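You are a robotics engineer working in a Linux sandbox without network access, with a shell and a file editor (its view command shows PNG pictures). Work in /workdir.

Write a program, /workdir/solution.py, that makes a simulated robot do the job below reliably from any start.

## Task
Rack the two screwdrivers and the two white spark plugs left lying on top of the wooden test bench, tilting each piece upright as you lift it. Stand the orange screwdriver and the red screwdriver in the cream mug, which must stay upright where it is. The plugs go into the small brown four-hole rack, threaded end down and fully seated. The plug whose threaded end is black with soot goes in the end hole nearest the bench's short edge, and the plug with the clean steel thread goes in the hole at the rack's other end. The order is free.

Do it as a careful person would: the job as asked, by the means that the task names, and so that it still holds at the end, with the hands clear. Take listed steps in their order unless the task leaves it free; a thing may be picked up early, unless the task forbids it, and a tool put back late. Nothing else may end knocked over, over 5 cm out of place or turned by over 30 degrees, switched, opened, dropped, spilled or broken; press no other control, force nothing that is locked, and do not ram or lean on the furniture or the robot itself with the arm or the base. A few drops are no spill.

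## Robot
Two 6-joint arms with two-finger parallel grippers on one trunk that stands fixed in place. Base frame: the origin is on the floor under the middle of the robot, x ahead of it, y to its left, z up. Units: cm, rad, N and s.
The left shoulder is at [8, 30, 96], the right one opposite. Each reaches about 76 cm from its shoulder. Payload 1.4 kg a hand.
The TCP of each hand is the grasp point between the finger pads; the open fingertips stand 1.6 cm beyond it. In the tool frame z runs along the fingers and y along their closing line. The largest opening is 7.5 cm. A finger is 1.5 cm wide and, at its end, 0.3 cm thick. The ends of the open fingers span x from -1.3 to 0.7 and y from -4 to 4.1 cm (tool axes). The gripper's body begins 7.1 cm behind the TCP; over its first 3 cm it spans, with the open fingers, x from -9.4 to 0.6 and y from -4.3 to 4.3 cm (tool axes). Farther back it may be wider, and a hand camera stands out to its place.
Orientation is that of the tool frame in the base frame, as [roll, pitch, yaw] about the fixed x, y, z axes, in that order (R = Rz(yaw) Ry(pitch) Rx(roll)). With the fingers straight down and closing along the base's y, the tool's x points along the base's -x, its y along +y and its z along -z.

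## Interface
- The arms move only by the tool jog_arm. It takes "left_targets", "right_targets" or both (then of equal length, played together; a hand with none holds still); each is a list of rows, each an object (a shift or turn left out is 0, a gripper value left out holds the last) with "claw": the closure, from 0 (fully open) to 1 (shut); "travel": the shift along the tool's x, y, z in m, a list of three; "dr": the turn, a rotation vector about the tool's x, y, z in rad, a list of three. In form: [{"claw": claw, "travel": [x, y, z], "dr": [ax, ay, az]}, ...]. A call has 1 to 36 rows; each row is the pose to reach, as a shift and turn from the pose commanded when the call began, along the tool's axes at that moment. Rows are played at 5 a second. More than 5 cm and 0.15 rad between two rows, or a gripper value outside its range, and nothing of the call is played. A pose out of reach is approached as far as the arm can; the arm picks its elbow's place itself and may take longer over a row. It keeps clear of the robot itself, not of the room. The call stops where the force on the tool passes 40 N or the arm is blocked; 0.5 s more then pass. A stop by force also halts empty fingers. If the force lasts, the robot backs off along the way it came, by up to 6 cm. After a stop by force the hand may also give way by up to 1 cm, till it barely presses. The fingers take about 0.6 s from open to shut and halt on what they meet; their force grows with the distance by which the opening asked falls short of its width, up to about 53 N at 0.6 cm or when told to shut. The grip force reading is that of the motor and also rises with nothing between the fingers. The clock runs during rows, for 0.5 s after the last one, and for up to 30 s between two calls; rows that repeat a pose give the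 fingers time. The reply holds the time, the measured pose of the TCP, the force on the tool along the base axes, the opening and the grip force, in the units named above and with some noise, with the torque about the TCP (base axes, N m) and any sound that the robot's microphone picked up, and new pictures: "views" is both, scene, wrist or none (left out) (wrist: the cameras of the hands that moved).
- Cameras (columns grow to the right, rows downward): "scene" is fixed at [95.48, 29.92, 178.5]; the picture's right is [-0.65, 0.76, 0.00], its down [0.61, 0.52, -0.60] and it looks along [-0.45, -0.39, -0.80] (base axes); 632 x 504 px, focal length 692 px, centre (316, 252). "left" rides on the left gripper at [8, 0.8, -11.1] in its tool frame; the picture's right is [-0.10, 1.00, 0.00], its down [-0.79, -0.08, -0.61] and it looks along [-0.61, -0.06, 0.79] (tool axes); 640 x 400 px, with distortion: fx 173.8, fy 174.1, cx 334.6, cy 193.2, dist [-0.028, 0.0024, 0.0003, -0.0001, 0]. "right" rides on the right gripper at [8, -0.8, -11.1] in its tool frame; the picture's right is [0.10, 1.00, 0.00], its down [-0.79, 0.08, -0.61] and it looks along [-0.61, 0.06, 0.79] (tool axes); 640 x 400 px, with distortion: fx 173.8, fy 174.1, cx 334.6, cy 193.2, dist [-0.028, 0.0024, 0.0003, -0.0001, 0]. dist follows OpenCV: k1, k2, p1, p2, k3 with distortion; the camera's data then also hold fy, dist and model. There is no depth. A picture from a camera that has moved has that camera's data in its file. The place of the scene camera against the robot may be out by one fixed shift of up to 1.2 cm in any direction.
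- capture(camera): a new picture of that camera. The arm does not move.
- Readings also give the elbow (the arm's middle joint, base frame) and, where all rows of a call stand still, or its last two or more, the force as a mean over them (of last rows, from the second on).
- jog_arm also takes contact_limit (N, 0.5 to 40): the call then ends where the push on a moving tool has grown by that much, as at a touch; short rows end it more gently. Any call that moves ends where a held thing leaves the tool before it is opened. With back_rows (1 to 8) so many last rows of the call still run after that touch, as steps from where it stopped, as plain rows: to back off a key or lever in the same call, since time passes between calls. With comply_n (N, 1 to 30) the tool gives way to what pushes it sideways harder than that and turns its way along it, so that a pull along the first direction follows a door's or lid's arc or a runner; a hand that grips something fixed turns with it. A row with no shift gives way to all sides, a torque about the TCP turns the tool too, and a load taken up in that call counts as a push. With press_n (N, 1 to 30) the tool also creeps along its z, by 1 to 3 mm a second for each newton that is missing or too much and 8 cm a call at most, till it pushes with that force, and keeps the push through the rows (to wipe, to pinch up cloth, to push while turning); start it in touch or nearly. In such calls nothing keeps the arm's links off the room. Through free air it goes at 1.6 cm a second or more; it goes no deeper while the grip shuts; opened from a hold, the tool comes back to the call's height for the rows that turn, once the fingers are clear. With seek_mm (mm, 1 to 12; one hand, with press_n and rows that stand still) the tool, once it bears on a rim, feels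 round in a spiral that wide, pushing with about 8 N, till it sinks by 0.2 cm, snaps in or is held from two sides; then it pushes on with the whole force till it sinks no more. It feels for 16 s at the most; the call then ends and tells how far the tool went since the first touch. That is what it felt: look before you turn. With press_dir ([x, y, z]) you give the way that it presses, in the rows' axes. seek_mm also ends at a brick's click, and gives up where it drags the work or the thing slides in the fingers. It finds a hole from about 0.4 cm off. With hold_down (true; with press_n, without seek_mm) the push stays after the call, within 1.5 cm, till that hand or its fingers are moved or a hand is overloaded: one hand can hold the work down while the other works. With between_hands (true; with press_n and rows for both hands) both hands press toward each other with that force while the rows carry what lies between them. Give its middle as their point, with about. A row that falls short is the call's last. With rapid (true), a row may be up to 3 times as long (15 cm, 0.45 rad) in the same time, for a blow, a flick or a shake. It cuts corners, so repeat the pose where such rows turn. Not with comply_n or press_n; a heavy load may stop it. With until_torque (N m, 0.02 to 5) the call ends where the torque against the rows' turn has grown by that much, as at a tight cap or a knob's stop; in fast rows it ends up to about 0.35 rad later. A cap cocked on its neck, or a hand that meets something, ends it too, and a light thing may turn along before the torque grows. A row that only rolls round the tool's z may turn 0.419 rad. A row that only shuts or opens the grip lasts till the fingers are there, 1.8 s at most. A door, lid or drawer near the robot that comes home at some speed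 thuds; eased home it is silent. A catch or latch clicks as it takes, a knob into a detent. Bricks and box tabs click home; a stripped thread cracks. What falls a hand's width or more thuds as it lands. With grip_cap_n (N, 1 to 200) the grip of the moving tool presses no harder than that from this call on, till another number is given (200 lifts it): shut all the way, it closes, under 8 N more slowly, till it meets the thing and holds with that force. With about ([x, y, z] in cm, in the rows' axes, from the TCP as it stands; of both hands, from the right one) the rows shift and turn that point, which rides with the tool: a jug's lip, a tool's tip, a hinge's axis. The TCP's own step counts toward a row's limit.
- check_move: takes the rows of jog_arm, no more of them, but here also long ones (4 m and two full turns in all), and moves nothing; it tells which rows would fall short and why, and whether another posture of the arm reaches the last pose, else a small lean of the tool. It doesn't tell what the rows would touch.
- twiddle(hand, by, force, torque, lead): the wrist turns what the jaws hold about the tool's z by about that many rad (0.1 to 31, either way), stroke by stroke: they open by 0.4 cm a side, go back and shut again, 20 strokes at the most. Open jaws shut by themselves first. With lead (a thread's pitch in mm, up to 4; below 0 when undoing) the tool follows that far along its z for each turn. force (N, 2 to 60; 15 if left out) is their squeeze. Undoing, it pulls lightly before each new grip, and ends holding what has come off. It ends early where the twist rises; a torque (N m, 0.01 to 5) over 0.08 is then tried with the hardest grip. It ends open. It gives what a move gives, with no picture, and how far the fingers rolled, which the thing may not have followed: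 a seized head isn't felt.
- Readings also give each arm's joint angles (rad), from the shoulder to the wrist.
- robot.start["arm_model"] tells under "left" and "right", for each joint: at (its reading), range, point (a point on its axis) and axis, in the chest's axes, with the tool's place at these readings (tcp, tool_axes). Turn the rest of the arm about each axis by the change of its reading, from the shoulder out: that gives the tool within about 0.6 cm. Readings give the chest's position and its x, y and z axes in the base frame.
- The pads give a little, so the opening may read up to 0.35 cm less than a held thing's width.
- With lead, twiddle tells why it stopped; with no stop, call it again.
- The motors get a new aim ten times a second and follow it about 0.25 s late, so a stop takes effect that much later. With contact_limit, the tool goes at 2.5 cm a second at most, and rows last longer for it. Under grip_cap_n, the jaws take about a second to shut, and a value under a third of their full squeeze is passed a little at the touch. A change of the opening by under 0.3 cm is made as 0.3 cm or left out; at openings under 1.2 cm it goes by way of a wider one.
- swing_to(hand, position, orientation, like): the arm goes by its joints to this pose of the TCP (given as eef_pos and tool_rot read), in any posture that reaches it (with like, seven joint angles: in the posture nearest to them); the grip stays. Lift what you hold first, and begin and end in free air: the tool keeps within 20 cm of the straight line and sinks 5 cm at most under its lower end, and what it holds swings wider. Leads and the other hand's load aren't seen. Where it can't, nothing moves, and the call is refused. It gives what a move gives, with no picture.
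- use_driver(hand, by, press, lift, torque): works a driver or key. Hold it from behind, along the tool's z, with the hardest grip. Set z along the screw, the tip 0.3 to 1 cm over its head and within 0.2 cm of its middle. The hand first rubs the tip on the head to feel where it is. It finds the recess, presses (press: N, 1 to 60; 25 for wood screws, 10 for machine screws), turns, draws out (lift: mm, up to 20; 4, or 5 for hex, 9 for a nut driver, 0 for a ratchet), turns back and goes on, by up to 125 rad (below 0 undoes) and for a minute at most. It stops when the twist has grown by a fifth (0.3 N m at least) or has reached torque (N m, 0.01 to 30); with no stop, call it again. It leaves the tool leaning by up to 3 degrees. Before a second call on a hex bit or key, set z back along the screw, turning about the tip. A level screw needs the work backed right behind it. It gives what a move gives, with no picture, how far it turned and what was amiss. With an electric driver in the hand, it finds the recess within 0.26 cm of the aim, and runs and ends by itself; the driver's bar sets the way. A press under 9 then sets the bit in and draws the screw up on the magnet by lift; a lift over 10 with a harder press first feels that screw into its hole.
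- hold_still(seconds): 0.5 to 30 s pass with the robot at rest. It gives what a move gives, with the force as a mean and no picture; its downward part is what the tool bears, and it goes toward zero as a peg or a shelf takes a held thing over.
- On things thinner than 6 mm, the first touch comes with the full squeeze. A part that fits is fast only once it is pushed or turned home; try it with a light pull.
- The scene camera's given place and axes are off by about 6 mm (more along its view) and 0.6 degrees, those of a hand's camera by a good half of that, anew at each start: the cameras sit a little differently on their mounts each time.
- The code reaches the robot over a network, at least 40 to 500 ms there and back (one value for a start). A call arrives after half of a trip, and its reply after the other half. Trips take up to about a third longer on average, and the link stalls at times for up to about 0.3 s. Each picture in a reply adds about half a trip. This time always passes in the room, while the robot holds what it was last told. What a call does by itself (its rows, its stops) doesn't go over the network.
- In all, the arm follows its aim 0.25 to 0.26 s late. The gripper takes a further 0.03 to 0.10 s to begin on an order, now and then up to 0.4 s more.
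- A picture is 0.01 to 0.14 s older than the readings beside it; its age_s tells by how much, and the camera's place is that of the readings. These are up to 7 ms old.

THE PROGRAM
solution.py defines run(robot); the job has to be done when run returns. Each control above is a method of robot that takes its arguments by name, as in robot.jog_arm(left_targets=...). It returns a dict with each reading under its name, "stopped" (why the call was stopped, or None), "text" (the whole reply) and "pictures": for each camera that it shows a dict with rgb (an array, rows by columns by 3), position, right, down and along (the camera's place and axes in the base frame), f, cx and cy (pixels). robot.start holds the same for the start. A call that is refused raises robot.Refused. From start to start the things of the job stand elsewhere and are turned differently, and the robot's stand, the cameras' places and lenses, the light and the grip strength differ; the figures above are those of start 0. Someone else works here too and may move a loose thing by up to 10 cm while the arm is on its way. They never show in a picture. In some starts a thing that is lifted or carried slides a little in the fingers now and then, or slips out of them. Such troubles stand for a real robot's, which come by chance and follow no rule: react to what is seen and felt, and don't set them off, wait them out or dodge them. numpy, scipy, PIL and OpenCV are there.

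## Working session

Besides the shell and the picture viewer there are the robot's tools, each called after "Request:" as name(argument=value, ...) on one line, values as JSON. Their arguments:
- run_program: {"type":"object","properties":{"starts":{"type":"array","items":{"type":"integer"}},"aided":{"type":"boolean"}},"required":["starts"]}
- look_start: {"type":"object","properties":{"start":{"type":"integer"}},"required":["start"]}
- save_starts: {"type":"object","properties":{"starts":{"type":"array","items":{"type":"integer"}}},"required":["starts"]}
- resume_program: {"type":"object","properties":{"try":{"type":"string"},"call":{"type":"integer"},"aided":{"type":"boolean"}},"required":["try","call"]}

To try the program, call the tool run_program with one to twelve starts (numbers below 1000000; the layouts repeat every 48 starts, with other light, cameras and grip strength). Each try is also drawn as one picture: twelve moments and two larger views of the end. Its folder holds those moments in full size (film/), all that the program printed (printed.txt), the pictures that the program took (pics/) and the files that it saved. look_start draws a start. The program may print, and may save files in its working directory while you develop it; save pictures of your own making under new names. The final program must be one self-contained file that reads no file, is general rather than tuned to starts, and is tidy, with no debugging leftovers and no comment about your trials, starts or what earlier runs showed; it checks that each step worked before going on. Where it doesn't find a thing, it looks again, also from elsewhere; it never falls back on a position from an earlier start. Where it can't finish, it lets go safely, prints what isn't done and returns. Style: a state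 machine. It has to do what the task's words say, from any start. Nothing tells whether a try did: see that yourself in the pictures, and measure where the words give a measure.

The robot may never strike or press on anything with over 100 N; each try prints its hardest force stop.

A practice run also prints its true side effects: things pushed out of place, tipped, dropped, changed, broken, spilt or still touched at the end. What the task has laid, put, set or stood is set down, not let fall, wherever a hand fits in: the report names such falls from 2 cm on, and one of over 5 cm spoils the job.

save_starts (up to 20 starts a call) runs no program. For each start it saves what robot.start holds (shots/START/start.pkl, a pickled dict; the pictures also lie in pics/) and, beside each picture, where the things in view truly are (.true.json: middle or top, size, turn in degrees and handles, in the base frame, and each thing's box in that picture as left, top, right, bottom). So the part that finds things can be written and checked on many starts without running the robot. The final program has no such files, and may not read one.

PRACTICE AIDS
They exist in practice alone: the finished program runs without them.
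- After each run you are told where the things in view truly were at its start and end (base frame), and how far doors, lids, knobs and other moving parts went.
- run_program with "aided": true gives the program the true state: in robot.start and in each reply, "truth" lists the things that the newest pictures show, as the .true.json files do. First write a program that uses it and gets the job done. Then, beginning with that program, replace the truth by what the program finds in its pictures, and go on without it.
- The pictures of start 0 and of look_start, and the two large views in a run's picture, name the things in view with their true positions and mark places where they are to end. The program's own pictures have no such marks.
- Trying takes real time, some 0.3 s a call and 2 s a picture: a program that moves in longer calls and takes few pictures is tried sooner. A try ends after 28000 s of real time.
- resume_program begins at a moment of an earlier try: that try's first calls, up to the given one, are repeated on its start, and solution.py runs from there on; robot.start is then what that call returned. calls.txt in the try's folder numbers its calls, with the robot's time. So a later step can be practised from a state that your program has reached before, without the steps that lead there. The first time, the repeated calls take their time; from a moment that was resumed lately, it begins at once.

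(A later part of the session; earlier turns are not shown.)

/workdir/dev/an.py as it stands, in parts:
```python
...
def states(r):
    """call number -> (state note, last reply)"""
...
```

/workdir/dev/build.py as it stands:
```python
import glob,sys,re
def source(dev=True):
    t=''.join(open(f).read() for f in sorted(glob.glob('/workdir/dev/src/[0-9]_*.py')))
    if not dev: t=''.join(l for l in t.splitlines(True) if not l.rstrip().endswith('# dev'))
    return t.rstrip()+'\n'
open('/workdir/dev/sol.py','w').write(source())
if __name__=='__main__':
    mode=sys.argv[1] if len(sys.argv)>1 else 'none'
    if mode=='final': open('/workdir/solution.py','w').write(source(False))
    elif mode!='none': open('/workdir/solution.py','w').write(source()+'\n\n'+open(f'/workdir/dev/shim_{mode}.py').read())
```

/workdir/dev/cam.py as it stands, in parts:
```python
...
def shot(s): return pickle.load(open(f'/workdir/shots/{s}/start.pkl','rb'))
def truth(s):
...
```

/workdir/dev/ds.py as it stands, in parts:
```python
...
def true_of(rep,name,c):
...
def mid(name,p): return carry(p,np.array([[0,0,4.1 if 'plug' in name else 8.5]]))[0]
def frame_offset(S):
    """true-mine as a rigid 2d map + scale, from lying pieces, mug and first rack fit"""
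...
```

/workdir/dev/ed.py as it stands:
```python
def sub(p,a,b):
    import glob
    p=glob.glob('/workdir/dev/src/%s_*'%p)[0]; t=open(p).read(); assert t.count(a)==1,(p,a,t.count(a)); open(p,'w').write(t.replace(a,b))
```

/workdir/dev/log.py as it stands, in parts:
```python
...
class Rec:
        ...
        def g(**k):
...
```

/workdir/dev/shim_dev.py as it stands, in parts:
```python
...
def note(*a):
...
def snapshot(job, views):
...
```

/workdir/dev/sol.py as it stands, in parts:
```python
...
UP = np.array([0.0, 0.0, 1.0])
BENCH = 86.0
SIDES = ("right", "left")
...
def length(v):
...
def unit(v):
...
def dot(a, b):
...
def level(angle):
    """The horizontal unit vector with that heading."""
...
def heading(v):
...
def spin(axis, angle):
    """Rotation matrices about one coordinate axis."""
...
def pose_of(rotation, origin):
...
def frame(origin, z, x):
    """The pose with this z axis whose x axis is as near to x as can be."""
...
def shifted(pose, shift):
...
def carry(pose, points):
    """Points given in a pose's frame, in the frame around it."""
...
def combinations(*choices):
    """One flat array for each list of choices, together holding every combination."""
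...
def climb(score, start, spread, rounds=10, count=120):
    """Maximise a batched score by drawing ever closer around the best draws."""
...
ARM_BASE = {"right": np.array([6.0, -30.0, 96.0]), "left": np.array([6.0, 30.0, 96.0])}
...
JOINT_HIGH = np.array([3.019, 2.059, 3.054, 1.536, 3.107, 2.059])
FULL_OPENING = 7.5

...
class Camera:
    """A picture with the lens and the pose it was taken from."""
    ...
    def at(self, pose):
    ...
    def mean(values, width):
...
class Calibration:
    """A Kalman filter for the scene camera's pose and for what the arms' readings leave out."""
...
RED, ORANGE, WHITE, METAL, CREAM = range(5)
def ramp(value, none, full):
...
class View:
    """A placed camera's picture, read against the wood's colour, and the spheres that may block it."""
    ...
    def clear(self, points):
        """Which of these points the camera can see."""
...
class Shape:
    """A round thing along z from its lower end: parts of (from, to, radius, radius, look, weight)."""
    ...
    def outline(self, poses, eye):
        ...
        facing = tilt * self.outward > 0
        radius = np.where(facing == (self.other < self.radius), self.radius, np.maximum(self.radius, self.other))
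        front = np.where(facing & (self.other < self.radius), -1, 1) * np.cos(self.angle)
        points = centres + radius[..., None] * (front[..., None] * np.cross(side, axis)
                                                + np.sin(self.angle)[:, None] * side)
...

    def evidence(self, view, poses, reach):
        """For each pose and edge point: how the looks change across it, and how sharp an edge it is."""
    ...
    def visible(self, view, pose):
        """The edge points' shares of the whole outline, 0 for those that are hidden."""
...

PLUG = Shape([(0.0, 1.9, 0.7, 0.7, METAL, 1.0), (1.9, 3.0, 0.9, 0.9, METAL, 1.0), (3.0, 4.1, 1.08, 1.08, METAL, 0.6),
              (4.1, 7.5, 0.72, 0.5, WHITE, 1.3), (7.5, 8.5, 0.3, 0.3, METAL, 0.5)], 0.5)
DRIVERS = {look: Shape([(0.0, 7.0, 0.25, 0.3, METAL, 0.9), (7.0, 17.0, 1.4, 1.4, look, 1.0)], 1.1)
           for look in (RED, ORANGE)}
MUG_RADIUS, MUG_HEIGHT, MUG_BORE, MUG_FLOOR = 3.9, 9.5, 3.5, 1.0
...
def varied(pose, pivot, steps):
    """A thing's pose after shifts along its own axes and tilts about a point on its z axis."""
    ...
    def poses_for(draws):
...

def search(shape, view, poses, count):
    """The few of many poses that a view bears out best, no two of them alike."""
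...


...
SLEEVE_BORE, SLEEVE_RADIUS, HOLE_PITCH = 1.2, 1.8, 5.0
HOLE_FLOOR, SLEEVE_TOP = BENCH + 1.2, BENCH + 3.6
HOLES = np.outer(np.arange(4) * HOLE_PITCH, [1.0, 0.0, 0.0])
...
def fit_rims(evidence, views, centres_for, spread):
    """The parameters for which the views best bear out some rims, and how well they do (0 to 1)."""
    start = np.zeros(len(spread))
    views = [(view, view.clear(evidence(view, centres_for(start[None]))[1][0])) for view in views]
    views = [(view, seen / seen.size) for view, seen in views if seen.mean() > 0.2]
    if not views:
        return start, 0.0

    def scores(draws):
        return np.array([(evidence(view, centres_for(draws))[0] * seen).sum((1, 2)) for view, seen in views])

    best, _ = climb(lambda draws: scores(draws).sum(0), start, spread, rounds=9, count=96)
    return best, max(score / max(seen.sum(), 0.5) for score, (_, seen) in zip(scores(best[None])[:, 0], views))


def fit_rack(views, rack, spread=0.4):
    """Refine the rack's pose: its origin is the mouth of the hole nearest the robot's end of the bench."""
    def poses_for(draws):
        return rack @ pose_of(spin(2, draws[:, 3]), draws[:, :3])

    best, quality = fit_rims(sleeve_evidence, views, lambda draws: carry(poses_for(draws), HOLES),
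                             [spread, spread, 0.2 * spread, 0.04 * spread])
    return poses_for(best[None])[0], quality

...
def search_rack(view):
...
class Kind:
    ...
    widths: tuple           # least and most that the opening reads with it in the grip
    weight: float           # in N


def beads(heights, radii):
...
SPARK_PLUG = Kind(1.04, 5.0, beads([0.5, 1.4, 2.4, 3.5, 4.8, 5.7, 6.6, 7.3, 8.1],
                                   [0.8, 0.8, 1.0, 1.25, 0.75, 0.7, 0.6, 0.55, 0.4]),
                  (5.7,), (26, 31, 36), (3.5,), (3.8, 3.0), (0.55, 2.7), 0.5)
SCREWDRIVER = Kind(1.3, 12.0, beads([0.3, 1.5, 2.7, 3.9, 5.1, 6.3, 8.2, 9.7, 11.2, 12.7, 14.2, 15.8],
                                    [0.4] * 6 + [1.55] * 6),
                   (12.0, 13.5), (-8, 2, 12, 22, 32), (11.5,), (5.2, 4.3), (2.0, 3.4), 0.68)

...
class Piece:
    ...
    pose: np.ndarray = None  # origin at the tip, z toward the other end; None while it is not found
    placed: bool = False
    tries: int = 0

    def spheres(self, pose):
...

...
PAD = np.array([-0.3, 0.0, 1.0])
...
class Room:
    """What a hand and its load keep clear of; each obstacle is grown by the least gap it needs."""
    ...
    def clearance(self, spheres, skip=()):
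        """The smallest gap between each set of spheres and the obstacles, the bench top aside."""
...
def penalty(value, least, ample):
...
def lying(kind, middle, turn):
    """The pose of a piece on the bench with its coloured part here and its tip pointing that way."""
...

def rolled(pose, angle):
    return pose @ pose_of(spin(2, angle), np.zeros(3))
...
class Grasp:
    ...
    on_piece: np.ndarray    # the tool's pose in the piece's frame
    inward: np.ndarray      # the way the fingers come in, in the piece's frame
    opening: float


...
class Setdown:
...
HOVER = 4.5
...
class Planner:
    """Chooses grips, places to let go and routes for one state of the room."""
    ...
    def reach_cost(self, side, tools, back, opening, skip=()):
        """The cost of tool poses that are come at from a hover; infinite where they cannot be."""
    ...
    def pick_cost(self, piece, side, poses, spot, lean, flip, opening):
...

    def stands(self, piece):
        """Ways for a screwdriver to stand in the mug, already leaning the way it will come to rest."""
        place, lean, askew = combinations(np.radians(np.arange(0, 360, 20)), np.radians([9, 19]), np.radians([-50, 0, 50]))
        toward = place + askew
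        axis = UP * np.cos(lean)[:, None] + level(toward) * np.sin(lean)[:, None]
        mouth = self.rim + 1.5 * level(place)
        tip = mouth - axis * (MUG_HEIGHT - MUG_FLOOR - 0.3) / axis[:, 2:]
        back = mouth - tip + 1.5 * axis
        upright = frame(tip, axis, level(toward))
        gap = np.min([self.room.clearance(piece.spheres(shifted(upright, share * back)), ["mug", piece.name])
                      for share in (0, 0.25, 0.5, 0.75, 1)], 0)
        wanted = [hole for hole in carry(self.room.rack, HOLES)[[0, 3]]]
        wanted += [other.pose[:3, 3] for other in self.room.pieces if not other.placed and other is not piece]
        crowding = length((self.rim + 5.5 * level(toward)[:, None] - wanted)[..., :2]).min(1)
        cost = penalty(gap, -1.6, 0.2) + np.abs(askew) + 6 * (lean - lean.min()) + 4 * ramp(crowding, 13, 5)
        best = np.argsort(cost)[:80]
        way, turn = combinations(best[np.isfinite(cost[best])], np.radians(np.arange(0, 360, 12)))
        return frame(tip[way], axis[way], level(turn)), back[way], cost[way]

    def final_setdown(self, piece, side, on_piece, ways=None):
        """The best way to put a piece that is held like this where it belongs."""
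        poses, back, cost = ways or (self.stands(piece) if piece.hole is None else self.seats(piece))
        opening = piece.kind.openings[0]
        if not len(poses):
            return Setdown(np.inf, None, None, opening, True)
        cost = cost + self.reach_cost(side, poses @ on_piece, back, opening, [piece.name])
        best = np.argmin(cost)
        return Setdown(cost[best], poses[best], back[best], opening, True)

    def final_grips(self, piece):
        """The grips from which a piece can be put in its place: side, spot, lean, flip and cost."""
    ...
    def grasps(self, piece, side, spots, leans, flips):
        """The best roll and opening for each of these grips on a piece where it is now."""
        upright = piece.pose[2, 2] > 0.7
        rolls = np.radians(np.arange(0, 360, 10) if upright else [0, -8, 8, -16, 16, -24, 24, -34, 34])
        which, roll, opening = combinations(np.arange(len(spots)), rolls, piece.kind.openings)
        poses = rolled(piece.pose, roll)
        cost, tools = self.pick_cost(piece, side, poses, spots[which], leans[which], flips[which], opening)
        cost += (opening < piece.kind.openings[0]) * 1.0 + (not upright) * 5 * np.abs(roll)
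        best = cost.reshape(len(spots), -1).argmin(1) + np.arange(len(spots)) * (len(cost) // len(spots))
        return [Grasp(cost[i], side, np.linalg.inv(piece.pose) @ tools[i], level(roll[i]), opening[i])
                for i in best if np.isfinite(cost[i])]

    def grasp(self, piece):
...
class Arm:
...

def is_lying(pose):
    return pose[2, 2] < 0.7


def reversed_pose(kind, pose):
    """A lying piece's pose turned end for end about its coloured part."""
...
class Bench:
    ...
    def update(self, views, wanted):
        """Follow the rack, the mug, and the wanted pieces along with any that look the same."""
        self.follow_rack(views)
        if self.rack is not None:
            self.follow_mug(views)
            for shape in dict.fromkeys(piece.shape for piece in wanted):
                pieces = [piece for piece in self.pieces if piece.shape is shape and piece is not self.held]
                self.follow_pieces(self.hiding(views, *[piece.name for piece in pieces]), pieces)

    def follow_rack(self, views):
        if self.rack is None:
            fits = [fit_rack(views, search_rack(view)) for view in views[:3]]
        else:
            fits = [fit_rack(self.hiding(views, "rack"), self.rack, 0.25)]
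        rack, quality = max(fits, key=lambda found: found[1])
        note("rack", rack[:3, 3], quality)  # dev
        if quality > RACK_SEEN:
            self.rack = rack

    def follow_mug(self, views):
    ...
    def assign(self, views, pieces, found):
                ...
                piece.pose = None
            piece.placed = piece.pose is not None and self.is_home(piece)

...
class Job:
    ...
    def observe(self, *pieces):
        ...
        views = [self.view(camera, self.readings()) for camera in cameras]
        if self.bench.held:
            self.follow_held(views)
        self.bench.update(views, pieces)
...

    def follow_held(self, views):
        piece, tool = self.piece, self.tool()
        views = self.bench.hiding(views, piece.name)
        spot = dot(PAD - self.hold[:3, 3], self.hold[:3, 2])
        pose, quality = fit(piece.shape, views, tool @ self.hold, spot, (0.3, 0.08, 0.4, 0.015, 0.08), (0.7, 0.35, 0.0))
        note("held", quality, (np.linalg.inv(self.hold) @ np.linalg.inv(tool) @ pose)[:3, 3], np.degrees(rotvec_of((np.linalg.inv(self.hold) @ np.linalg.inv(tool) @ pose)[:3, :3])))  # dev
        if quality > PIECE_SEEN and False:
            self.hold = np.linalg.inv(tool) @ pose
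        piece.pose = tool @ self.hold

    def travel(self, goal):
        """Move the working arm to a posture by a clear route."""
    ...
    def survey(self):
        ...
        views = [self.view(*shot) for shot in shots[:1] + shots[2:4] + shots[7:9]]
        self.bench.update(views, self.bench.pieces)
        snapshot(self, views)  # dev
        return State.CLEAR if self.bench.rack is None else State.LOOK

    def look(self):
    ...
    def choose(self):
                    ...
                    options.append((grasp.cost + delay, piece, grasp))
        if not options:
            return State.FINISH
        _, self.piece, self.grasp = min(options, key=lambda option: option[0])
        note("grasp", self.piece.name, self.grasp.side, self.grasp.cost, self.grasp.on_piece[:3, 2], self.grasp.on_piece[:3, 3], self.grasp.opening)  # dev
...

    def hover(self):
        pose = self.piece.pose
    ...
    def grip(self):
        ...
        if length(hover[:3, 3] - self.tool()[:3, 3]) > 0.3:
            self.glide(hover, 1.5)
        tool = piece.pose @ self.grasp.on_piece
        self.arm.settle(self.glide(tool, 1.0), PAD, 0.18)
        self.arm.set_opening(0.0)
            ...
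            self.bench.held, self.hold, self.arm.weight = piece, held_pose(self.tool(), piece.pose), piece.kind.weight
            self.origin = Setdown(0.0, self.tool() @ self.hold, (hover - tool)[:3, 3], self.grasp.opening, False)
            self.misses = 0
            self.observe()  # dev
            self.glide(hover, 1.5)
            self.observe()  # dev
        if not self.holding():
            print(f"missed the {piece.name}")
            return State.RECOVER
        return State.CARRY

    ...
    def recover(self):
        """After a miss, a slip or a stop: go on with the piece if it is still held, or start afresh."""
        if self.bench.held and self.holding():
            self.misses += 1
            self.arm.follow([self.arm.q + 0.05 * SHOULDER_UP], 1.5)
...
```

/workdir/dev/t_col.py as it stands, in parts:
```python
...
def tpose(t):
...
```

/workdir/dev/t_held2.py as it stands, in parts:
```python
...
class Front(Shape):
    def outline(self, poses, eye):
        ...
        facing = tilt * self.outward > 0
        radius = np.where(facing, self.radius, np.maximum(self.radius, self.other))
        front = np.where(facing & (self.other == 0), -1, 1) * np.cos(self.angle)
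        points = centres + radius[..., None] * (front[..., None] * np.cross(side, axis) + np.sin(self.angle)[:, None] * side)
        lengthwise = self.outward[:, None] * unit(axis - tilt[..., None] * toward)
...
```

```bash
cd /workdir/dev; cat > e1.py <<'E'
from ed import sub
sub(3,'''        radius = np.where(facing == (self.other < self.radius), self.radius, np.maximum(self.radius, self.other))
        front = np.where(facing & (self.other < self.radius), -1, 1) * np.cos(self.angle)
''','''        radius = np.where(facing, self.radius, np.maximum(self.radius, self.other))
        front = np.where(facing & (self.other == 0), -1, 1) * np.cos(self.angle)
''')
sub(3,'''PLUG = Shape([(0.0, 1.9, 0.7, 0.7, METAL, 1.0), (1.9, 3.0, 0.9, 0.9, METAL, 1.0), (3.0, 4.1, 1.08, 1.08, METAL, 0.6),
              (4.1, 7.5, 0.72, 0.5, WHITE, 1.3), (7.5, 8.5, 0.3, 0.3, METAL, 0.5)], 0.5)
DRIVERS = {look: Shape([(0.0, 7.0, 0.25, 0.3, METAL, 0.9), (7.0, 17.0, 1.4, 1.4, look, 1.0)], 1.1)
''','''PLUG = Shape([(0.1, 2.0, 0.69, 0.69, METAL, 1.0), (2.0, 3.0, 0.95, 0.95, METAL, 1.0), (3.0, 4.0, 1.15, 1.15, METAL, 0.6),
              (4.0, 7.3, 0.69, 0.48, WHITE, 1.3), (7.3, 8.25, 0.26, 0.26, METAL, 0.5)], 0.5)
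DRIVERS = {look: Shape([(0.0, 6.8, 0.25, 0.3, METAL, 0.9), (6.8, 16.75, 1.4, 1.4, look, 1.0)], 1.1)
''')
sub(3,'''def search(shape, view, poses, count):''','''def fit_held(shape, views, pose, pivot):
    """The pose of a piece between the fingers, which may have slid along them or along itself."""
    spread = np.array([0.6, 0.05, 0.6, 0.01, 0.03])
    views = [(view, shape.visible(view, pose) * (1 + np.abs(shape.outward))) for view in views]

    def score(draws, reach=0.0):
        total = -0.02 * dot(draws, draws)
        for view, weight in views:
            looks, edges = shape.evidence(view, varied(pose, pivot, draws * spread), reach)
            total = total + (looks * (shape.look == shape.colour) + edges) @ weight
        return total

    slides = np.stack(combinations(np.linspace(-3.6, 3.6, 25), [0], np.linspace(-3.6, 3.6, 37), [0], [0]), -1)
    best, _ = climb(score, slides[score(slides, 0.15).argmax()], [0.3, 1.0, 0.2, 1.0, 0.7], rounds=7, count=96)
    return varied(pose, pivot, best[None] * spread)[0]


def search(shape, view, poses, count):''')
sub(3,'''    """The parameters for which the views best bear out some rims, and how well they do (0 to 1)."""
    start = np.zeros(len(spread))
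    views = [(view, view.clear(evidence(view, centres_for(start[None]))[1][0])) for view in views]
    views = [(view, seen / seen.size) for view, seen in views if seen.mean() > 0.2]
    if not views:
        return start, 0.0

    def scores(draws):
        return np.array([(evidence(view, centres_for(draws))[0] * seen).sum((1, 2)) for view, seen in views])

    best, _ = climb(lambda draws: scores(draws).sum(0), start, spread, rounds=9, count=96)
    return best, max(score / max(seen.sum(), 0.5) for score, (_, seen) in zip(scores(best[None])[:, 0], views))


def fit_rack(views, rack, spread=0.4):''','''    """The parameters for which the views best bear out some rims, and how clear the faintest is (0 to 1)."""
    start = np.zeros(len(spread))
    seen = np.array([view.clear(evidence(view, centres_for(start[None]))[1]) for view in views])

    def scores(draws):
        return (np.array([evidence(view, centres_for(draws))[0] for view in views]) * seen).mean(-1)

    if seen.mean((1, 2, 3)).max() < 0.2:
        return start, 0.0
    best, _ = climb(lambda draws: scores(draws).sum((0, 2)), start, spread, rounds=9, count=96)
    return best, (scores(best[None]) / np.maximum(seen.mean(-1), 0.5)).max(0).min()


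def fit_rack(views, rack):''')
sub(3,'''        return rack @ pose_of(spin(2, draws[:, 3]), draws[:, :3])

    best, quality = fit_rims(sleeve_evidence, views, lambda draws: carry(poses_for(draws), HOLES),
                             [spread, spread, 0.2 * spread, 0.04 * spread])
''','''        return rack @ pose_of(spin(2, draws[:, 2]), draws * [1, 1, 0])

    best, quality = fit_rims(sleeve_evidence, views, lambda draws: carry(poses_for(draws), HOLES), [0.4, 0.4, 0.016])
''')
sub(6,'''        """Follow the rack, the mug, and the wanted pieces along with any that look the same."""
        self.follow_rack(views)
        if self.rack is not None:
            self.follow_mug(views)
            for shape in dict.fromkeys(piece.shape for piece in wanted):
                pieces = [piece for piece in self.pieces if piece.shape is shape and piece is not self.held]
                self.follow_pieces(self.hiding(views, *[piece.name for piece in pieces]), pieces)

    def follow_rack(self, views):
        if self.rack is None:
            fits = [fit_rack(views, search_rack(view)) for view in views[:3]]
        else:
            fits = [fit_rack(self.hiding(views, "rack"), self.rack, 0.25)]
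        rack, quality = max(fits, key=lambda found: found[1])
        note("rack", rack[:3, 3], quality)  # dev
        if quality > RACK_SEEN:
            self.rack = rack
''','''        """Follow the mug, and the wanted pieces along with any that look the same."""
        self.follow_mug(views)
        for shape in dict.fromkeys(piece.shape for piece in wanted):
            pieces = [piece for piece in self.pieces if piece.shape is shape and piece is not self.held]
            self.follow_pieces(self.hiding(views, *[piece.name for piece in pieces]), pieces)

    def find_rack(self, views):
        """The rack is screwed down, so it is measured once; all four holes have to show."""
        guesses = [search_rack(view) for view in views[:3]]
        guesses += [shifted(guesses[0], step * HOLE_PITCH * guesses[0][:3, 0]) for step in (-1, 1)]
        fits = [fit_rack(views, guess) for guess in guesses]
        rack, quality = max(fits, key=lambda found: found[1])
        note("rack", rack[:3, 3], [quality for _, quality in fits])  # dev
        if quality > RACK_SEEN:
            self.rack = rack
''')
sub(7,'''        self.bench.update(views, self.bench.pieces)
        snapshot(self, views)  # dev
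        return State.CLEAR if self.bench.rack is None else State.LOOK
''','''        self.bench.find_rack(views)
        if self.bench.rack is None:
            return State.CLEAR
        self.bench.update(views, self.bench.pieces)
        snapshot(self, views)  # dev
        return State.LOOK
''')
t=open('src/7_job.py').read()
a=t.index('    def follow_held(self'); b=t.index('    def travel(self')
t=t[:a]+'''    def follow_held(self, views):
        """See whether the piece has slid in the fingers."""
        piece, tool = self.piece, self.tool()
        pivot = dot(PAD - self.hold[:3, 3], self.hold[:3, 2])
        pose = fit_held(piece.shape, self.bench.hiding(views, piece.name), tool @ self.hold, pivot)
        note("held", (np.linalg.inv(tool @ self.hold) @ pose)[:3, 3], apart(piece, pose, tool @ self.hold))  # dev
        if apart(piece, pose, tool @ self.hold) > piece.kind.slack:
            self.hold = np.linalg.inv(tool) @ pose
        piece.pose = tool @ self.hold

'''+t[b:]
open('src/7_job.py','w').write(t)
sub(7,"        if self.bench.held:\n            self.follow_held(views)","        if self.bench.held and self.holding():\n            self.follow_held(views)")
sub(7,'''            self.observe()  # dev
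            self.glide(hover, 1.5)
            self.observe()  # dev
''','''            self.glide(hover, 1.5)
            self.observe()
''')
sub(7,'''        self.observe()
        if not self.holding():
            return State.RECOVER
        short = self.shortfall()
''','''        if not self.holding():
            return State.RECOVER
        piece.pose, short = self.tool() @ self.hold, self.shortfall()
''')
sub(4,'''    weight: float           # in N
''','''    weight: float           # in N
    slack: float            # a seeming slide in the fingers that is within the cameras' error
''')
sub(4,"(0.55, 2.7), 0.5)","(0.55, 2.7), 0.5, 0.35)")
sub(4,"(2.0, 3.4), 0.68)","(2.0, 3.4), 0.68, 0.7)")
E
python e1.py; cat > t1.py <<'E'
from an import *
import sol; sol.note=lambda *a: print('   ',*[np.round(x,2) if not isinstance(x,str) else x for x in a])
for r in ('007_start1','007_start2','007_start3','007_start4','009_start5','009_start6','009_start7','009_start8','009_start9','009_start10'):
    S,C=states(r); n0=min(S); st=S[n0][0]
    pics=[(k,rep['pictures'][k]) for n,(nm,a,rep) in C.items() if n<=n0 for k in rep.get('pictures',{})]
    pics=pics[:1]+pics[2:4]+pics[7:9]; vs=[]
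    for (k,pic),(n,p,bl) in zip(pics,st['views']):
        v=View(Camera(n,pic).at(p),st['wood'][n]); v.blockers=bl; vs.append(v)
    b=Bench(); b.find_rack(vs); print(r,st['rack'][:3,3],np.degrees(heading(b.rack[:3,0])).round(2), 'median later',np.median([s['rack'][:3,3] for s,_ in S.values()],0))
E
python t1.py; cat t_plan.py
```

```text
    rack [49.88 17.34 89.6 ] [0.78 0.01 0.13 0.08 0.01]
007_start1 [49.87 17.34 89.58] -0.24 median later [49.94 17.27 89.68]
    rack [54.65 17.3  89.6 ] [0.85 0.85 0.19 0.06 0.02]
007_start2 [54.66 17.3  89.57] -0.44 median later [54.67 17.33 89.77]
    rack [48.53 17.54 89.6 ] [0.85 0.   0.02 0.05 0.  ]
007_start3 [48.54 17.52 89.53] 0.51 median later [48.55 17.5  89.66]
    rack [49.91 12.07 89.6 ] [0.8  0.8  0.13 0.08 0.03]
007_start4 [49.95 12.07 89.51] -0.39 median later [49.94 12.05 89.66]
    rack [50.4  -2.69 89.6 ] [0.86 0.86 0.09 0.02 0.  ]
009_start5 [50.43 -2.7  89.45] 0.32 median later [50.43 -2.71 89.57]
    rack [50.32 17.08 89.6 ] [0.75 0.16 0.13 0.06 0.18]
009_start6 [50.34 17.14 89.47] -0.23 median later [50.33 17.01 89.63]
    rack [48.41 17.41 89.6 ] [0.81 0.08 0.1  0.03 0.08]
009_start7 [48.41 17.4  89.55] -0.02 median later [48.45 17.34 89.64]
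    rack [54.38 17.61 89.6 ] [0.8  0.02 0.16 0.05 0.01]
009_start8 [59.4  17.66 89.47] -0.0 median later [59.57 17.15 89.94]
    rack [49.2  17.24 89.6 ] [0.77 0.01 0.07 0.04 0.01]
009_start9 [49.21 17.28 89.5 ] -0.37 median later [49.25 17.07 89.61]
    rack [50.34 12.17 89.6 ] [0.87 0.87 0.13 0.06 0.11]
009_start10 [50.36 12.16 89.54] 0.06 median later [50.31 12.25 89.74]
import build,time,sys
from sol import *
from cam import truth,shot
from t_col import tpose
from t_cal import mounts
np.set_printoptions(suppress=True,linewidth=200,precision=2)
st=shot(0); C=Calibration(Camera('scene',st['pictures']['scene']),mounts(st))
for s in SIDES: C.state[C.index[s,'offset'][3]]=0.04
def dry(s,bias):
    T=truth(s); g=lambda n:[t for t in T if t['name']==n]
    f=g('fouled spark plug')[0]; rack=frame(np.array(f['centre'])*[1,1,0]+[4.5,16.1,SLEEVE_TOP],UP,level(0.))
    m=g('mug')[0]; rim=tpose(m)[:3,3]+MUG_HEIGHT*UP; hd=np.radians(m['yaw'])
    P=[Piece('sd%d'%i,SCREWDRIVER,DRIVERS[i],None,tpose(t)) for i,t in enumerate(g('short screwdriver'))]+[Piece('clean',SPARK_PLUG,PLUG,3,tpose(g('spare spark plug')[0])),Piece('soot',SPARK_PLUG,PLUG,0,tpose(f))]
    out=[];t0=time.time(); worst=0
    for step in range(10):
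        todo=[p for p in P if not p.placed]
        if not todo: break
        pl=Planner(C,Room(rack,rim,hd,P),rim); opts=[]
        for p in todo:
            gr=pl.grasp(p)
            if gr: opts.append((gr.cost+bias[p.name[:2]],p,gr))
            if gr and gr.cost<16 and p.name!='sd0': break
        if not opts: out.append('STUCK '+str([p.name for p in todo])); break
        _,p,gr=min(opts,key=lambda o:o[0]); sd=pl.final_setdown(p,gr.side,gr.on_piece)
        if not sd.cost<25:
            sd=pl.relay_setdown(p,gr.side,gr.on_piece,pl.relays(p,pl.final_grips(p)))
            mid=carry(sd.pose,p.kind.middle*UP[None])[0]; p.pose=lying(p.kind,mid,heading(-sd.pose[:3,2]))
        else:
            p.placed=True; p.pose=sd.pose
            if p.hole is None:
                h=level(heading(sd.pose[:3,2])); p.pose=frame(rim-8.5*UP-1.0*h,UP*8.5+h*2.9,h)
        z=gr.on_piece[:3,2]
        out.append('%s%s%s a%d b%d %.0f/%.0f'%(p.name,'!' if p.placed else '>',gr.side[0].upper(),np.degrees(np.arcsin(-z[2])),np.degrees(heading(z)),gr.cost,sd.cost))
    print(s,' | '.join(out),'%.0fs'%(time.time()-t0),flush=True)
for s in map(int,sys.argv[1:]): dry(s,{'sd':0,'cl':15,'so':30})
```

```bash
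cd /workdir/dev; python - <<'E'
from cam import truth
import numpy as np
o=[]
for s in range(36):
    T=truth(s); m=[t for t in T if t['name']=='mug'][0]; c=m['centre']; f=[t for t in T if t['name']=='fouled spark plug'][0]['centre']
    o.append((min(np.hypot(c[0]-6,c[1]+30),np.hypot(c[0]-6,c[1]-30)),s,c[:2],f[:2],np.round(np.array(c[:2])-f[:2],1)))
for x in sorted(o,reverse=True)[:14]: print(round(x[0],1),*x[1:])
print(np.array([x[4] for x in o]).min(0),np.array([x[4] for x in o]).max(0), sorted(set(tuple(x[3]) for x in o)))
E
awk '$1>=60 && $1<=76' /workdir/runs/009_start5/notes.txt | grep -E "setdown|cpu|short" | cut -c1-170
```

```text
79.0 19 [80.6, 4.1] [45.0, 0.9] [35.6  3.2]
78.4 31 [83.7, -19.8] [45.0, -19.1] [38.7 -0.7]
78.1 35 [83.7, -21.7] [45.0, -19.1] [38.7 -2.6]
77.8 5 [82.8, -17.5] [45.0, -19.1] [37.8  1.6]
77.4 12 [78.1, -1.8] [45.0, 0.9] [33.1 -2.7]
77.4 23 [80.3, -8.4] [45.0, -9.1] [35.3  0.7]
76.8 26 [81.5, -15.8] [45.0, -19.1] [36.5  3.3]
76.0 8 [76.0, -0.5] [50.0, 0.9] [26.  -1.4]
75.6 34 [75.6, 0.6] [45.0, 0.9] [30.6 -0.3]
75.3 29 [79.6, -14.2] [45.0, -9.1] [34.6 -5.1]
75.0 20 [77.9, -8.6] [50.0, -4.1] [27.9 -4.5]
75.0 16 [79.5, -15.2] [45.0, 0.9] [ 34.5 -16.1]
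74.6 0 [78.5, -12.6] [45.0, -9.1] [33.5 -3.5]
74.5 32 [80.3, -24.8] [45.0, -19.1] [35.3 -5.7]
[ 20.6 -19.9] [38.7  6.2] [(45.0, -19.1), (45.0, -9.1), (45.0, -4.1), (45.0, 0.9), (50.0, -4.1), (50.0, 0.9)]
62 cpu 40.38 [[ora [ 42.8 -23.1  87.3] False] [red [ 50.2 -43.5  87.3] False] [cle [ 57.9 -16.5  87. ] False] [soo [ 46.1 -14.7  87. ] False]]
64 cpu 41.53 [[ora [ 42.8 -23.   91.8] False] [red [ 50.2 -43.5  87.3] False] [cle [ 57.9 -16.5  87. ] False] [soo [ 46.1 -14.7  87. ] False]]
64 setdown True 0.58 [ 83.02 -18.66  87.3 ] [-0.16  0.    0.99]
67 cpu 42.46 [[ora [ 81.3 -18.5 101.6] False] [red [ 50.2 -43.5  87.3] False] [cle [ 57.9 -16.5  87. ] False] [soo [ 46.1 -14.7  87. ] False]]
69 cpu 43.44 [[ora [ 81.4 -18.8  97.4] False] [red [ 50.2 -43.5  87.3] False] [cle [ 57.9 -16.5  87. ] False] [soo [ 46.1 -14.7  87. ] False]]
71 cpu 44.39 [[ora [ 83.  -18.6  87.1] False] [red [ 50.2 -43.5  87.3] False] [cle [ 57.9 -16.5  87. ] False] [soo [ 46.1 -14.7  87. ] False]]
71 short [-0.04  0.1  -0.2 ]
75 cpu 45.41 [[ora [ 85.9 -18.   86.4] True] [red [ 50.2 -43.5  87.3] False] [cle [ 57.9 -16.5  87. ] False] [soo [ 46.1 -14.7  87. ] False]]
```

View /workdir/runs/009_start5/film.png

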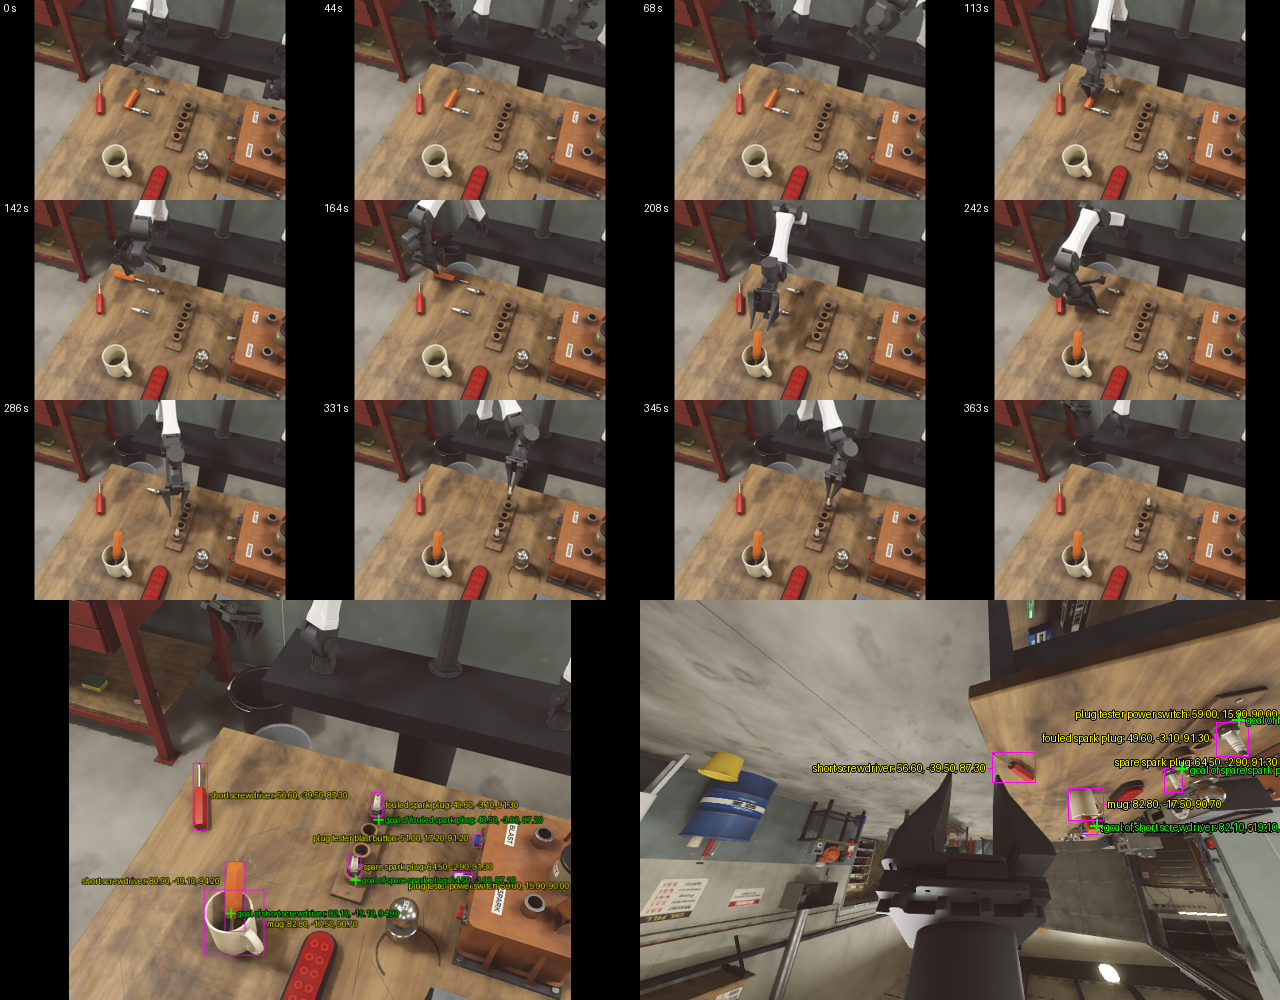

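```bash
cd /workdir/dev; cat > t1.py <<'E'
from ds import *
for r in sys.argv[1:]:
    S,C=states(r); ns=sorted(S); off=frame_offset(S)
    for n,m in zip(ns,ns[1:]):
        st=S[n][0]; k=st['held']
        if k and 'screw' in k and not S[m][0]['held']:
            p=[p for kk,p,_ in st['pieces'] if kk==k][0]
            if is_lying(p) or p[2,3]>89: continue
            m2=ns[ns.index(m)+1]; rim=st['rim']; mouth=p[:3,3]+p[:3,2]*(rim[2]-p[2,3])/p[2,2]
            mine=[p for kk,p,_ in S[m2][0]['pieces'] if kk==k][0]
            t=true_of(S[m2][1],k,mid(k,mine)); mg=[x for x in S[m2][1]['truth'] if x['name']=='mug'][0]; c=np.array(t['centre'])-mg['centre']
            print(r[4:],k[:3],'tip',(p[:3,3]-rim)[:2],'place %4.0f toward %4.0f lean %2.0f'%tuple(np.degrees([heading(mouth-rim),heading(p[:3,2]),np.arccos(p[2,2])])),'-> true dir %4.0f r %.1f z %.1f'%(np.degrees(heading(c)),length(c[:2]),t['centre'][2]),'| mine dir %4.0f lean %2.0f'%tuple(np.degrees([heading(mine[:3,2]),np.arccos(mine[2,2])])),(mid(k,mine)+off(rim)-t['centre']).round(1))
E
python t1.py 007_start1 007_start2 007_start3 007_start4 009_start5 009_start6 009_start7 009_start8 009_start9 009_start10
```

```text
start1 ora tip [-0.07 -0.1 ] place  -85 toward  -81 lean  9 -> true dir   10 r 2.2 z 94.2 | mine dir  -16 lean 24 [ 0.2 -0.7  0.6]
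start1 red tip [-0.11  0.71] place  127 toward  143 lean  9 -> true dir   84 r 2.8 z 94.6 | mine dir  179 lean 22 [-0.  -0.  -0.3]
start2 red tip [-0.05 -0.22] place   54 toward   58 lean 10 -> true dir   59 r 2.1 z 94.2 | mine dir   25 lean 30 [-0.5 -0.1 -0.1]
start2 ora tip [0.11 0.42] place  161 toward -180 lean  9 -> true dir  141 r 2.6 z 94.7 | mine dir -169 lean 21 [-0.1 -0.5 -0.3]
start3 ora tip [ 0.22 -0.26] place  -43 toward  -41 lean  9 -> true dir   68 r 1.1 z 94.2 | mine dir   -2 lean 26 [ 0.2 -0.5  0.4]
start3 red tip [-0.31  0.1 ] place  160 toward  159 lean  9 -> true dir  125 r 3.5 z 94.5 | mine dir -166 lean 19 [ 0.  -0.1  0.2]
start4 ora tip [0.31 0.02] place   33 toward   40 lean  9 -> true dir  -13 r 2.2 z 94.2 | mine dir   51 lean 30 [ 0.4 -0.6 -0. ]
start4 red tip [-0.   -0.69] place -124 toward -142 lean  9 -> true dir  -90 r 2.8 z 94.7 | mine dir  170 lean 25 [ 0.2 -0.4 -0. ]
start5 ora tip [-0.23  0.07] place  177 toward  180 lean  9 -> true dir -140 r 2.5 z 94.2 | mine dir  169 lean 16 [-0.4 -0.1  0.8]
start6 ora tip [-0.23  0.1 ] place  141 toward  138 lean  9 -> true dir -144 r 1.7 z 95.1 | mine dir  170 lean  8 [-0.3 -0.3  0.4]
start6 red tip [1.16 0.83] place   76 toward  118 lean  9 -> true dir    5 r 1.1 z 94.9 | mine dir  158 lean 11 [-0.4 -0.1  0.8]
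start7 red tip [0.75 0.96] place -115 toward -120 lean 19 -> true dir  -52 r 1.6 z 94.2 | mine dir -136 lean 33 [0.3 0.5 0.1]
start7 ora tip [0.06 0.25] place   44 toward   38 lean  9 -> true dir   14 r 3.2 z 94.5 | mine dir   34 lean 21 [ 0.4 -0.1  0.9]
start8 ora tip [-0.18 -0.05] place -160 toward -159 lean  9 -> true dir -137 r 3.4 z 95.1 | mine dir -150 lean 13 [ 0.3 -0.6  0.4]
start9 red tip [-0.32  0.42] place  150 toward  159 lean  9 -> true dir  -56 r 0.7 z 94.2 | mine dir  163 lean 34 [ 0.5 -0.2 -0.2]
start9 ora tip [1.62 1.29] place   77 toward  145 lean 10 -> true dir   27 r 2.5 z 94.9 | mine dir -170 lean 10 [-0.2 -0.1  1. ]
start10 ora tip [ 0.26 -0.25] place   -9 toward    0 lean  9 -> true dir  -10 r 2.8 z 94.2 | mine dir   49 lean 26 [ 0.3 -0.1  0.7]
start10 red tip [-0.18  0.12] place  175 toward -180 lean  9 -> true dir -117 r 0.7 z 94.8 | mine dir -175 lean 18 [-0.1 -0.7  0.8]
```

```bash
cd /workdir/dev; cat > e1.py <<'E'
from ed import sub
t=open('src/4_plan.py').read()
a=t.index('    def stands(self'); b=t.index('    def final_setdown(self')
t=t[:a]+'''    def stands(self, piece):
        """Ways for a screwdriver to stand in the mug; the first leans as it will rest, out of the second's way."""
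        others = [other for other in self.room.pieces if other is not piece]
        place, lean, askew = combinations(np.radians(np.arange(0, 360, 15)), np.radians([9, 17, 25]),
                                          np.radians([-50, 0, 50]))
        toward = level(place + askew)
        axis = UP * np.cos(lean)[:, None] + toward * np.sin(lean)[:, None]
        mouth = self.rim + 1.5 * level(place)
        tip = mouth - axis * (MUG_HEIGHT - MUG_FLOOR - 0.3) / axis[:, 2:]
        back = mouth - tip + 1.5 * axis
        poses = frame(tip, axis, toward)
        gap = np.min([self.room.clearance(piece.spheres(shifted(poses, share * back)), ["mug", piece.name])
                      for share in (0, 0.25, 0.5, 0.75, 1)], 0)
        needed = np.array([*carry(self.room.rack, HOLES)[[0, 3]], *[o.pose[:3, 3] for o in others if not o.placed]])
        crowding = length((self.rim + 5.5 * toward[:, None] - needed)[..., :2]).min(1)
        cost = penalty(gap, -1.6, 0.2) + np.abs(askew) + 4 * ramp(crowding, 13, 5)
        base = min(ARM_BASE.values(), key=lambda base: length(base - self.rim))
        if any(other.placed and other.hole is None for other in others):
            cost += 6 * (lean - lean.min())
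        else:
            cost += 8 * (lean.max() - lean) + 12 * ramp(toward @ unit(base - self.rim), 0.0, 1.0) ** 2
        cost[length((tip - self.rim)[:, :2]) > MUG_BORE - 1.0] = np.inf
        cost[length(tip + back + piece.kind.middle * axis - base) > REACH] = np.inf
        best = np.argsort(cost)[:90]
        way, turn = combinations(best[np.isfinite(cost[best])], np.radians(np.arange(0, 360, 12)))
        return frame(tip[way], axis[way], level(turn)), back[way], cost[way]

'''+t[b:]
open('src/4_plan.py','w').write(t)
sub(1,"FULL_OPENING = 7.5","FULL_OPENING, REACH = 7.5, 78.5")
sub(4,'''    placed: bool = False
''','''    placed: bool = False
    in_the_way: bool = False
''')
sub(4,'''def rolled(pose, angle):''','''def is_lying(pose):
    return pose[2, 2] < 0.7


def rolled(pose, angle):''')
sub(6,'''def is_lying(pose):
    return pose[2, 2] < 0.7


''','')
sub(4,'''    inward: np.ndarray      # the way the fingers come in, in the piece's frame
''','''    inward: np.ndarray      # the way the fingers come in, in the piece's frame
    lift: np.ndarray        # the move that takes the piece clear, in the piece's frame
''')
sub(4,'''        upright = piece.pose[2, 2] > 0.7
        rolls = np.radians(np.arange(0, 360, 10) if upright else [0, -8, 8, -16, 16, -24, 24, -34, 34])
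        which, roll, opening = combinations(np.arange(len(spots)), rolls, piece.kind.openings)
        poses = rolled(piece.pose, roll)
        cost, tools = self.pick_cost(piece, side, poses, spots[which], leans[which], flips[which], opening)
        cost += (opening < piece.kind.openings[0]) * 1.0 + (not upright) * 5 * np.abs(roll)
        best = cost.reshape(len(spots), -1).argmin(1) + np.arange(len(spots)) * (len(cost) // len(spots))
        return [Grasp(cost[i], side, np.linalg.inv(piece.pose) @ tools[i], level(roll[i]), opening[i])
                for i in best if np.isfinite(cost[i])]
''','''        rolls = np.radians([0, -8, 8, -16, 16, -24, 24, -34, 34] if is_lying(piece.pose) else np.arange(0, 360, 10))
        which, roll, opening = combinations(np.arange(len(spots)), rolls, piece.kind.openings)
        poses = rolled(piece.pose, roll)
        cost, tools = self.pick_cost(piece, side, poses, spots[which], leans[which], flips[which], opening)
        cost += opening < piece.kind.openings[0]
        if is_lying(piece.pose):
            lift = -HOVER * level(roll)
            cost += 5 * np.abs(roll)
        else:
            lip = SLEEVE_TOP if piece.hole is not None else BENCH + MUG_HEIGHT
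            lift = np.tile(((lip - piece.pose[2, 3]) / piece.pose[2, 2] + 1.5) * UP, (len(roll), 1))
            cost += self.reach_cost(side, tools, piece.pose[:3, :3] @ lift[0], opening, [piece.name])
        best = cost.reshape(len(spots), -1).argmin(1) + np.arange(len(spots)) * (len(cost) // len(spots))
        return [Grasp(cost[i], side, np.linalg.inv(piece.pose) @ tools[i], level(roll[i]), lift[i], opening[i])
                for i in best if np.isfinite(cost[i])]
''')
sub(6,"piece.placed = piece.pose is not None and self.is_home(piece)","piece.placed = piece.pose is not None and not piece.in_the_way and self.is_home(piece)")
sub(7,'''        if not options:
            return State.FINISH
''','''        if not options:
            return self.make_room()
''')
sub(7,'''    def hover(self):''','''    def make_room(self):
        """Where one screwdriver bars the other's way into the mug, have it stood anew."""
        done, left = sorted(self.bench.pieces[:2], key=lambda piece: not piece.placed)
        if done.placed and not left.placed and left.pose is not None and max(done.tries, left.tries) < MOST_TRIES:
            done.placed, done.in_the_way = False, True
            done.tries += 3
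            return State.CHOOSE
        return State.FINISH

    def hover(self):''')
sub(7,'''            self.origin = Setdown(0.0, self.tool() @ self.hold, (hover - tool)[:3, 3], self.grasp.opening, False)
            self.misses = 0
            self.glide(hover, 1.5)
''','''            lift = piece.pose[:3, :3] @ self.grasp.lift
            self.origin = Setdown(0.0, self.tool() @ self.hold, lift, self.grasp.opening, False)
            self.misses, piece.in_the_way = 0, False
            self.glide(shifted(tool, lift), 1.5)
''')
E
python e1.py
cat > t_plan.py <<'E'
import build,time,sys
from sol import *
from cam import truth,shot
from t_col import tpose
from t_cal import mounts
np.set_printoptions(suppress=True,linewidth=200,precision=2)
st=shot(0); C=Calibration(Camera('scene',st['pictures']['scene']),mounts(st))
for s in SIDES: C.state[C.index[s,'offset'][3]]=0.04
def dry(s,bias,only=False,scatter=0):
    T=truth(s); g=lambda n:[t for t in T if t['name']==n]; rng=np.random.default_rng(s)
    f=g('fouled spark plug')[0]; rack=frame(np.array(f['centre'])*[1,1,0]+[4.5,16.1,SLEEVE_TOP],UP,level(0.))
    m=g('mug')[0]; rim=tpose(m)[:3,3]+MUG_HEIGHT*UP; hd=np.radians(m['yaw'])
    P=[Piece('sd%d'%i,SCREWDRIVER,DRIVERS[i],None,tpose(t)) for i,t in enumerate(g('short screwdriver'))]+[Piece('clean',SPARK_PLUG,PLUG,3,tpose(g('spare spark plug')[0])),Piece('soot',SPARK_PLUG,PLUG,0,tpose(f))]
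    out=[];t0=time.time(); base=min(ARM_BASE.values(),key=lambda b:length(b-rim))
    for step in range(12):
        todo=[p for p in P if not p.placed]
        if not todo or only and P[0].placed and P[1].placed: break
        pl=Planner(C,Room(rack,rim,hd,P),rim); opts=[]
        for p in todo:
            gr=pl.grasp(p)
            if gr: opts.append((gr.cost+bias[p.name[:2]],p,gr))
            if gr and gr.cost<16 and p.name!='sd0': break
        if not opts:
            out.append('STUCK '+str([p.name for p in todo]))
            if P[0].placed!=P[1].placed and sum('STUCK' in o for o in out)<2: P[0].placed=P[1].placed=False; continue
            break
        _,p,gr=min(opts,key=lambda o:o[0]); sd=pl.final_setdown(p,gr.side,gr.on_piece); x=''
        if not sd.cost<25:
            sd=pl.relay_setdown(p,gr.side,gr.on_piece,pl.relays(p,pl.final_grips(p)))
            mid=carry(sd.pose,p.kind.middle*UP[None])[0]; p.pose=lying(p.kind,mid,heading(-sd.pose[:3,2]))
        else:
            p.placed=True; p.pose=sd.pose
            if p.hole is None:
                a=(heading(sd.pose[:3,2])-heading(base-rim)+np.pi)%(2*np.pi)-np.pi; x=' dir%d l%d'%(np.degrees(a),round(np.degrees(np.arccos(sd.pose[2,2]))))
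                h=level(heading(sd.pose[:3,2])-np.sign(a)*scatter); p.pose=frame(rim-8.5*UP-3.0*h,UP*8.5+h*5.0,h)
        z=gr.on_piece[:3,2]
        out.append('%s%s%s %.0f/%.0f%s'%(p.name,'!' if p.placed else '>',gr.side[0].upper(),gr.cost,sd.cost,x))
    print(s,'D%.0f'%length(base-rim),' | '.join(out),'%.0fs'%(time.time()-t0),flush=True)
if __name__=='__main__':
    for s in map(int,sys.argv[2:]): dry(s,{'sd':0,'cl':15,'so':30},True,np.radians(float(sys.argv[1])))
E
python build.py; export OMP_NUM_THREADS=1; python t_plan.py 15 19 31 35 5 12 23 > o1.txt 2>&1 & python t_plan.py 15 26 8 34 29 20 16 > o2.txt 2>&1; wait; cat o1.txt o2.txt
```

```text
19 D77 sd1>R 12/12 | sd1!L 3/3 dir-70 l25 | sd0>R 16/16 | sd0!L 6/6 dir64 l17 8s
31 D77 sd1!R 9/2 dir81 l25 | sd0>R 13/13 | sd0!R 4/4 dir-33 l17 5s
35 D76 sd1!R 7/1 dir-81 l25 | sd0>R 13/13 | sd0!R 4/4 dir33 l17 6s
5 D77 sd0>R 11/11 | sd0!R 2/2 dir-68 l25 | sd1>R 15/15 | sd1!R 6/6 dir66 l17 7s
12 D77 sd0>R 10/10 | sd0!L 0/0 dir-82 l25 | sd1>R 13/13 | sd1!R 4/4 dir32 l17 8s
23 D76 sd1!R 3/2 dir-75 l25 | sd0>R 13/13 | sd0!R 4/4 dir39 l17 5s
26 D75 sd0!R 5/5 dir80 l25 | sd1!R 12/5 dir-34 l17 2s
8 D75 sd1>R 10/10 | sd1!R 1/1 dir83 l25 | sd0>R 14/14 | sd0!R 4/4 dir-81 l9 9s
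34 D74 sd0>R 9/9 | sd0!R 0/0 dir98 l25 | sd1>R 11/11 | sd1!L 2/2 dir-66 l9 7s
29 D76 sd0!R 9/6 dir-93 l17 | sd1>R 12/12 | sd1!R 3/3 dir46 l9 3s
20 D73 sd0!R 3/1 dir72 l25 | sd1>R 14/13 | sd1!R 4/4 dir-92 l9 4s
16 D75 sd0!R 7/1 dir-87 l25 | sd1>R 12/12 | sd1!R 3/3 dir62 l9 4s
```

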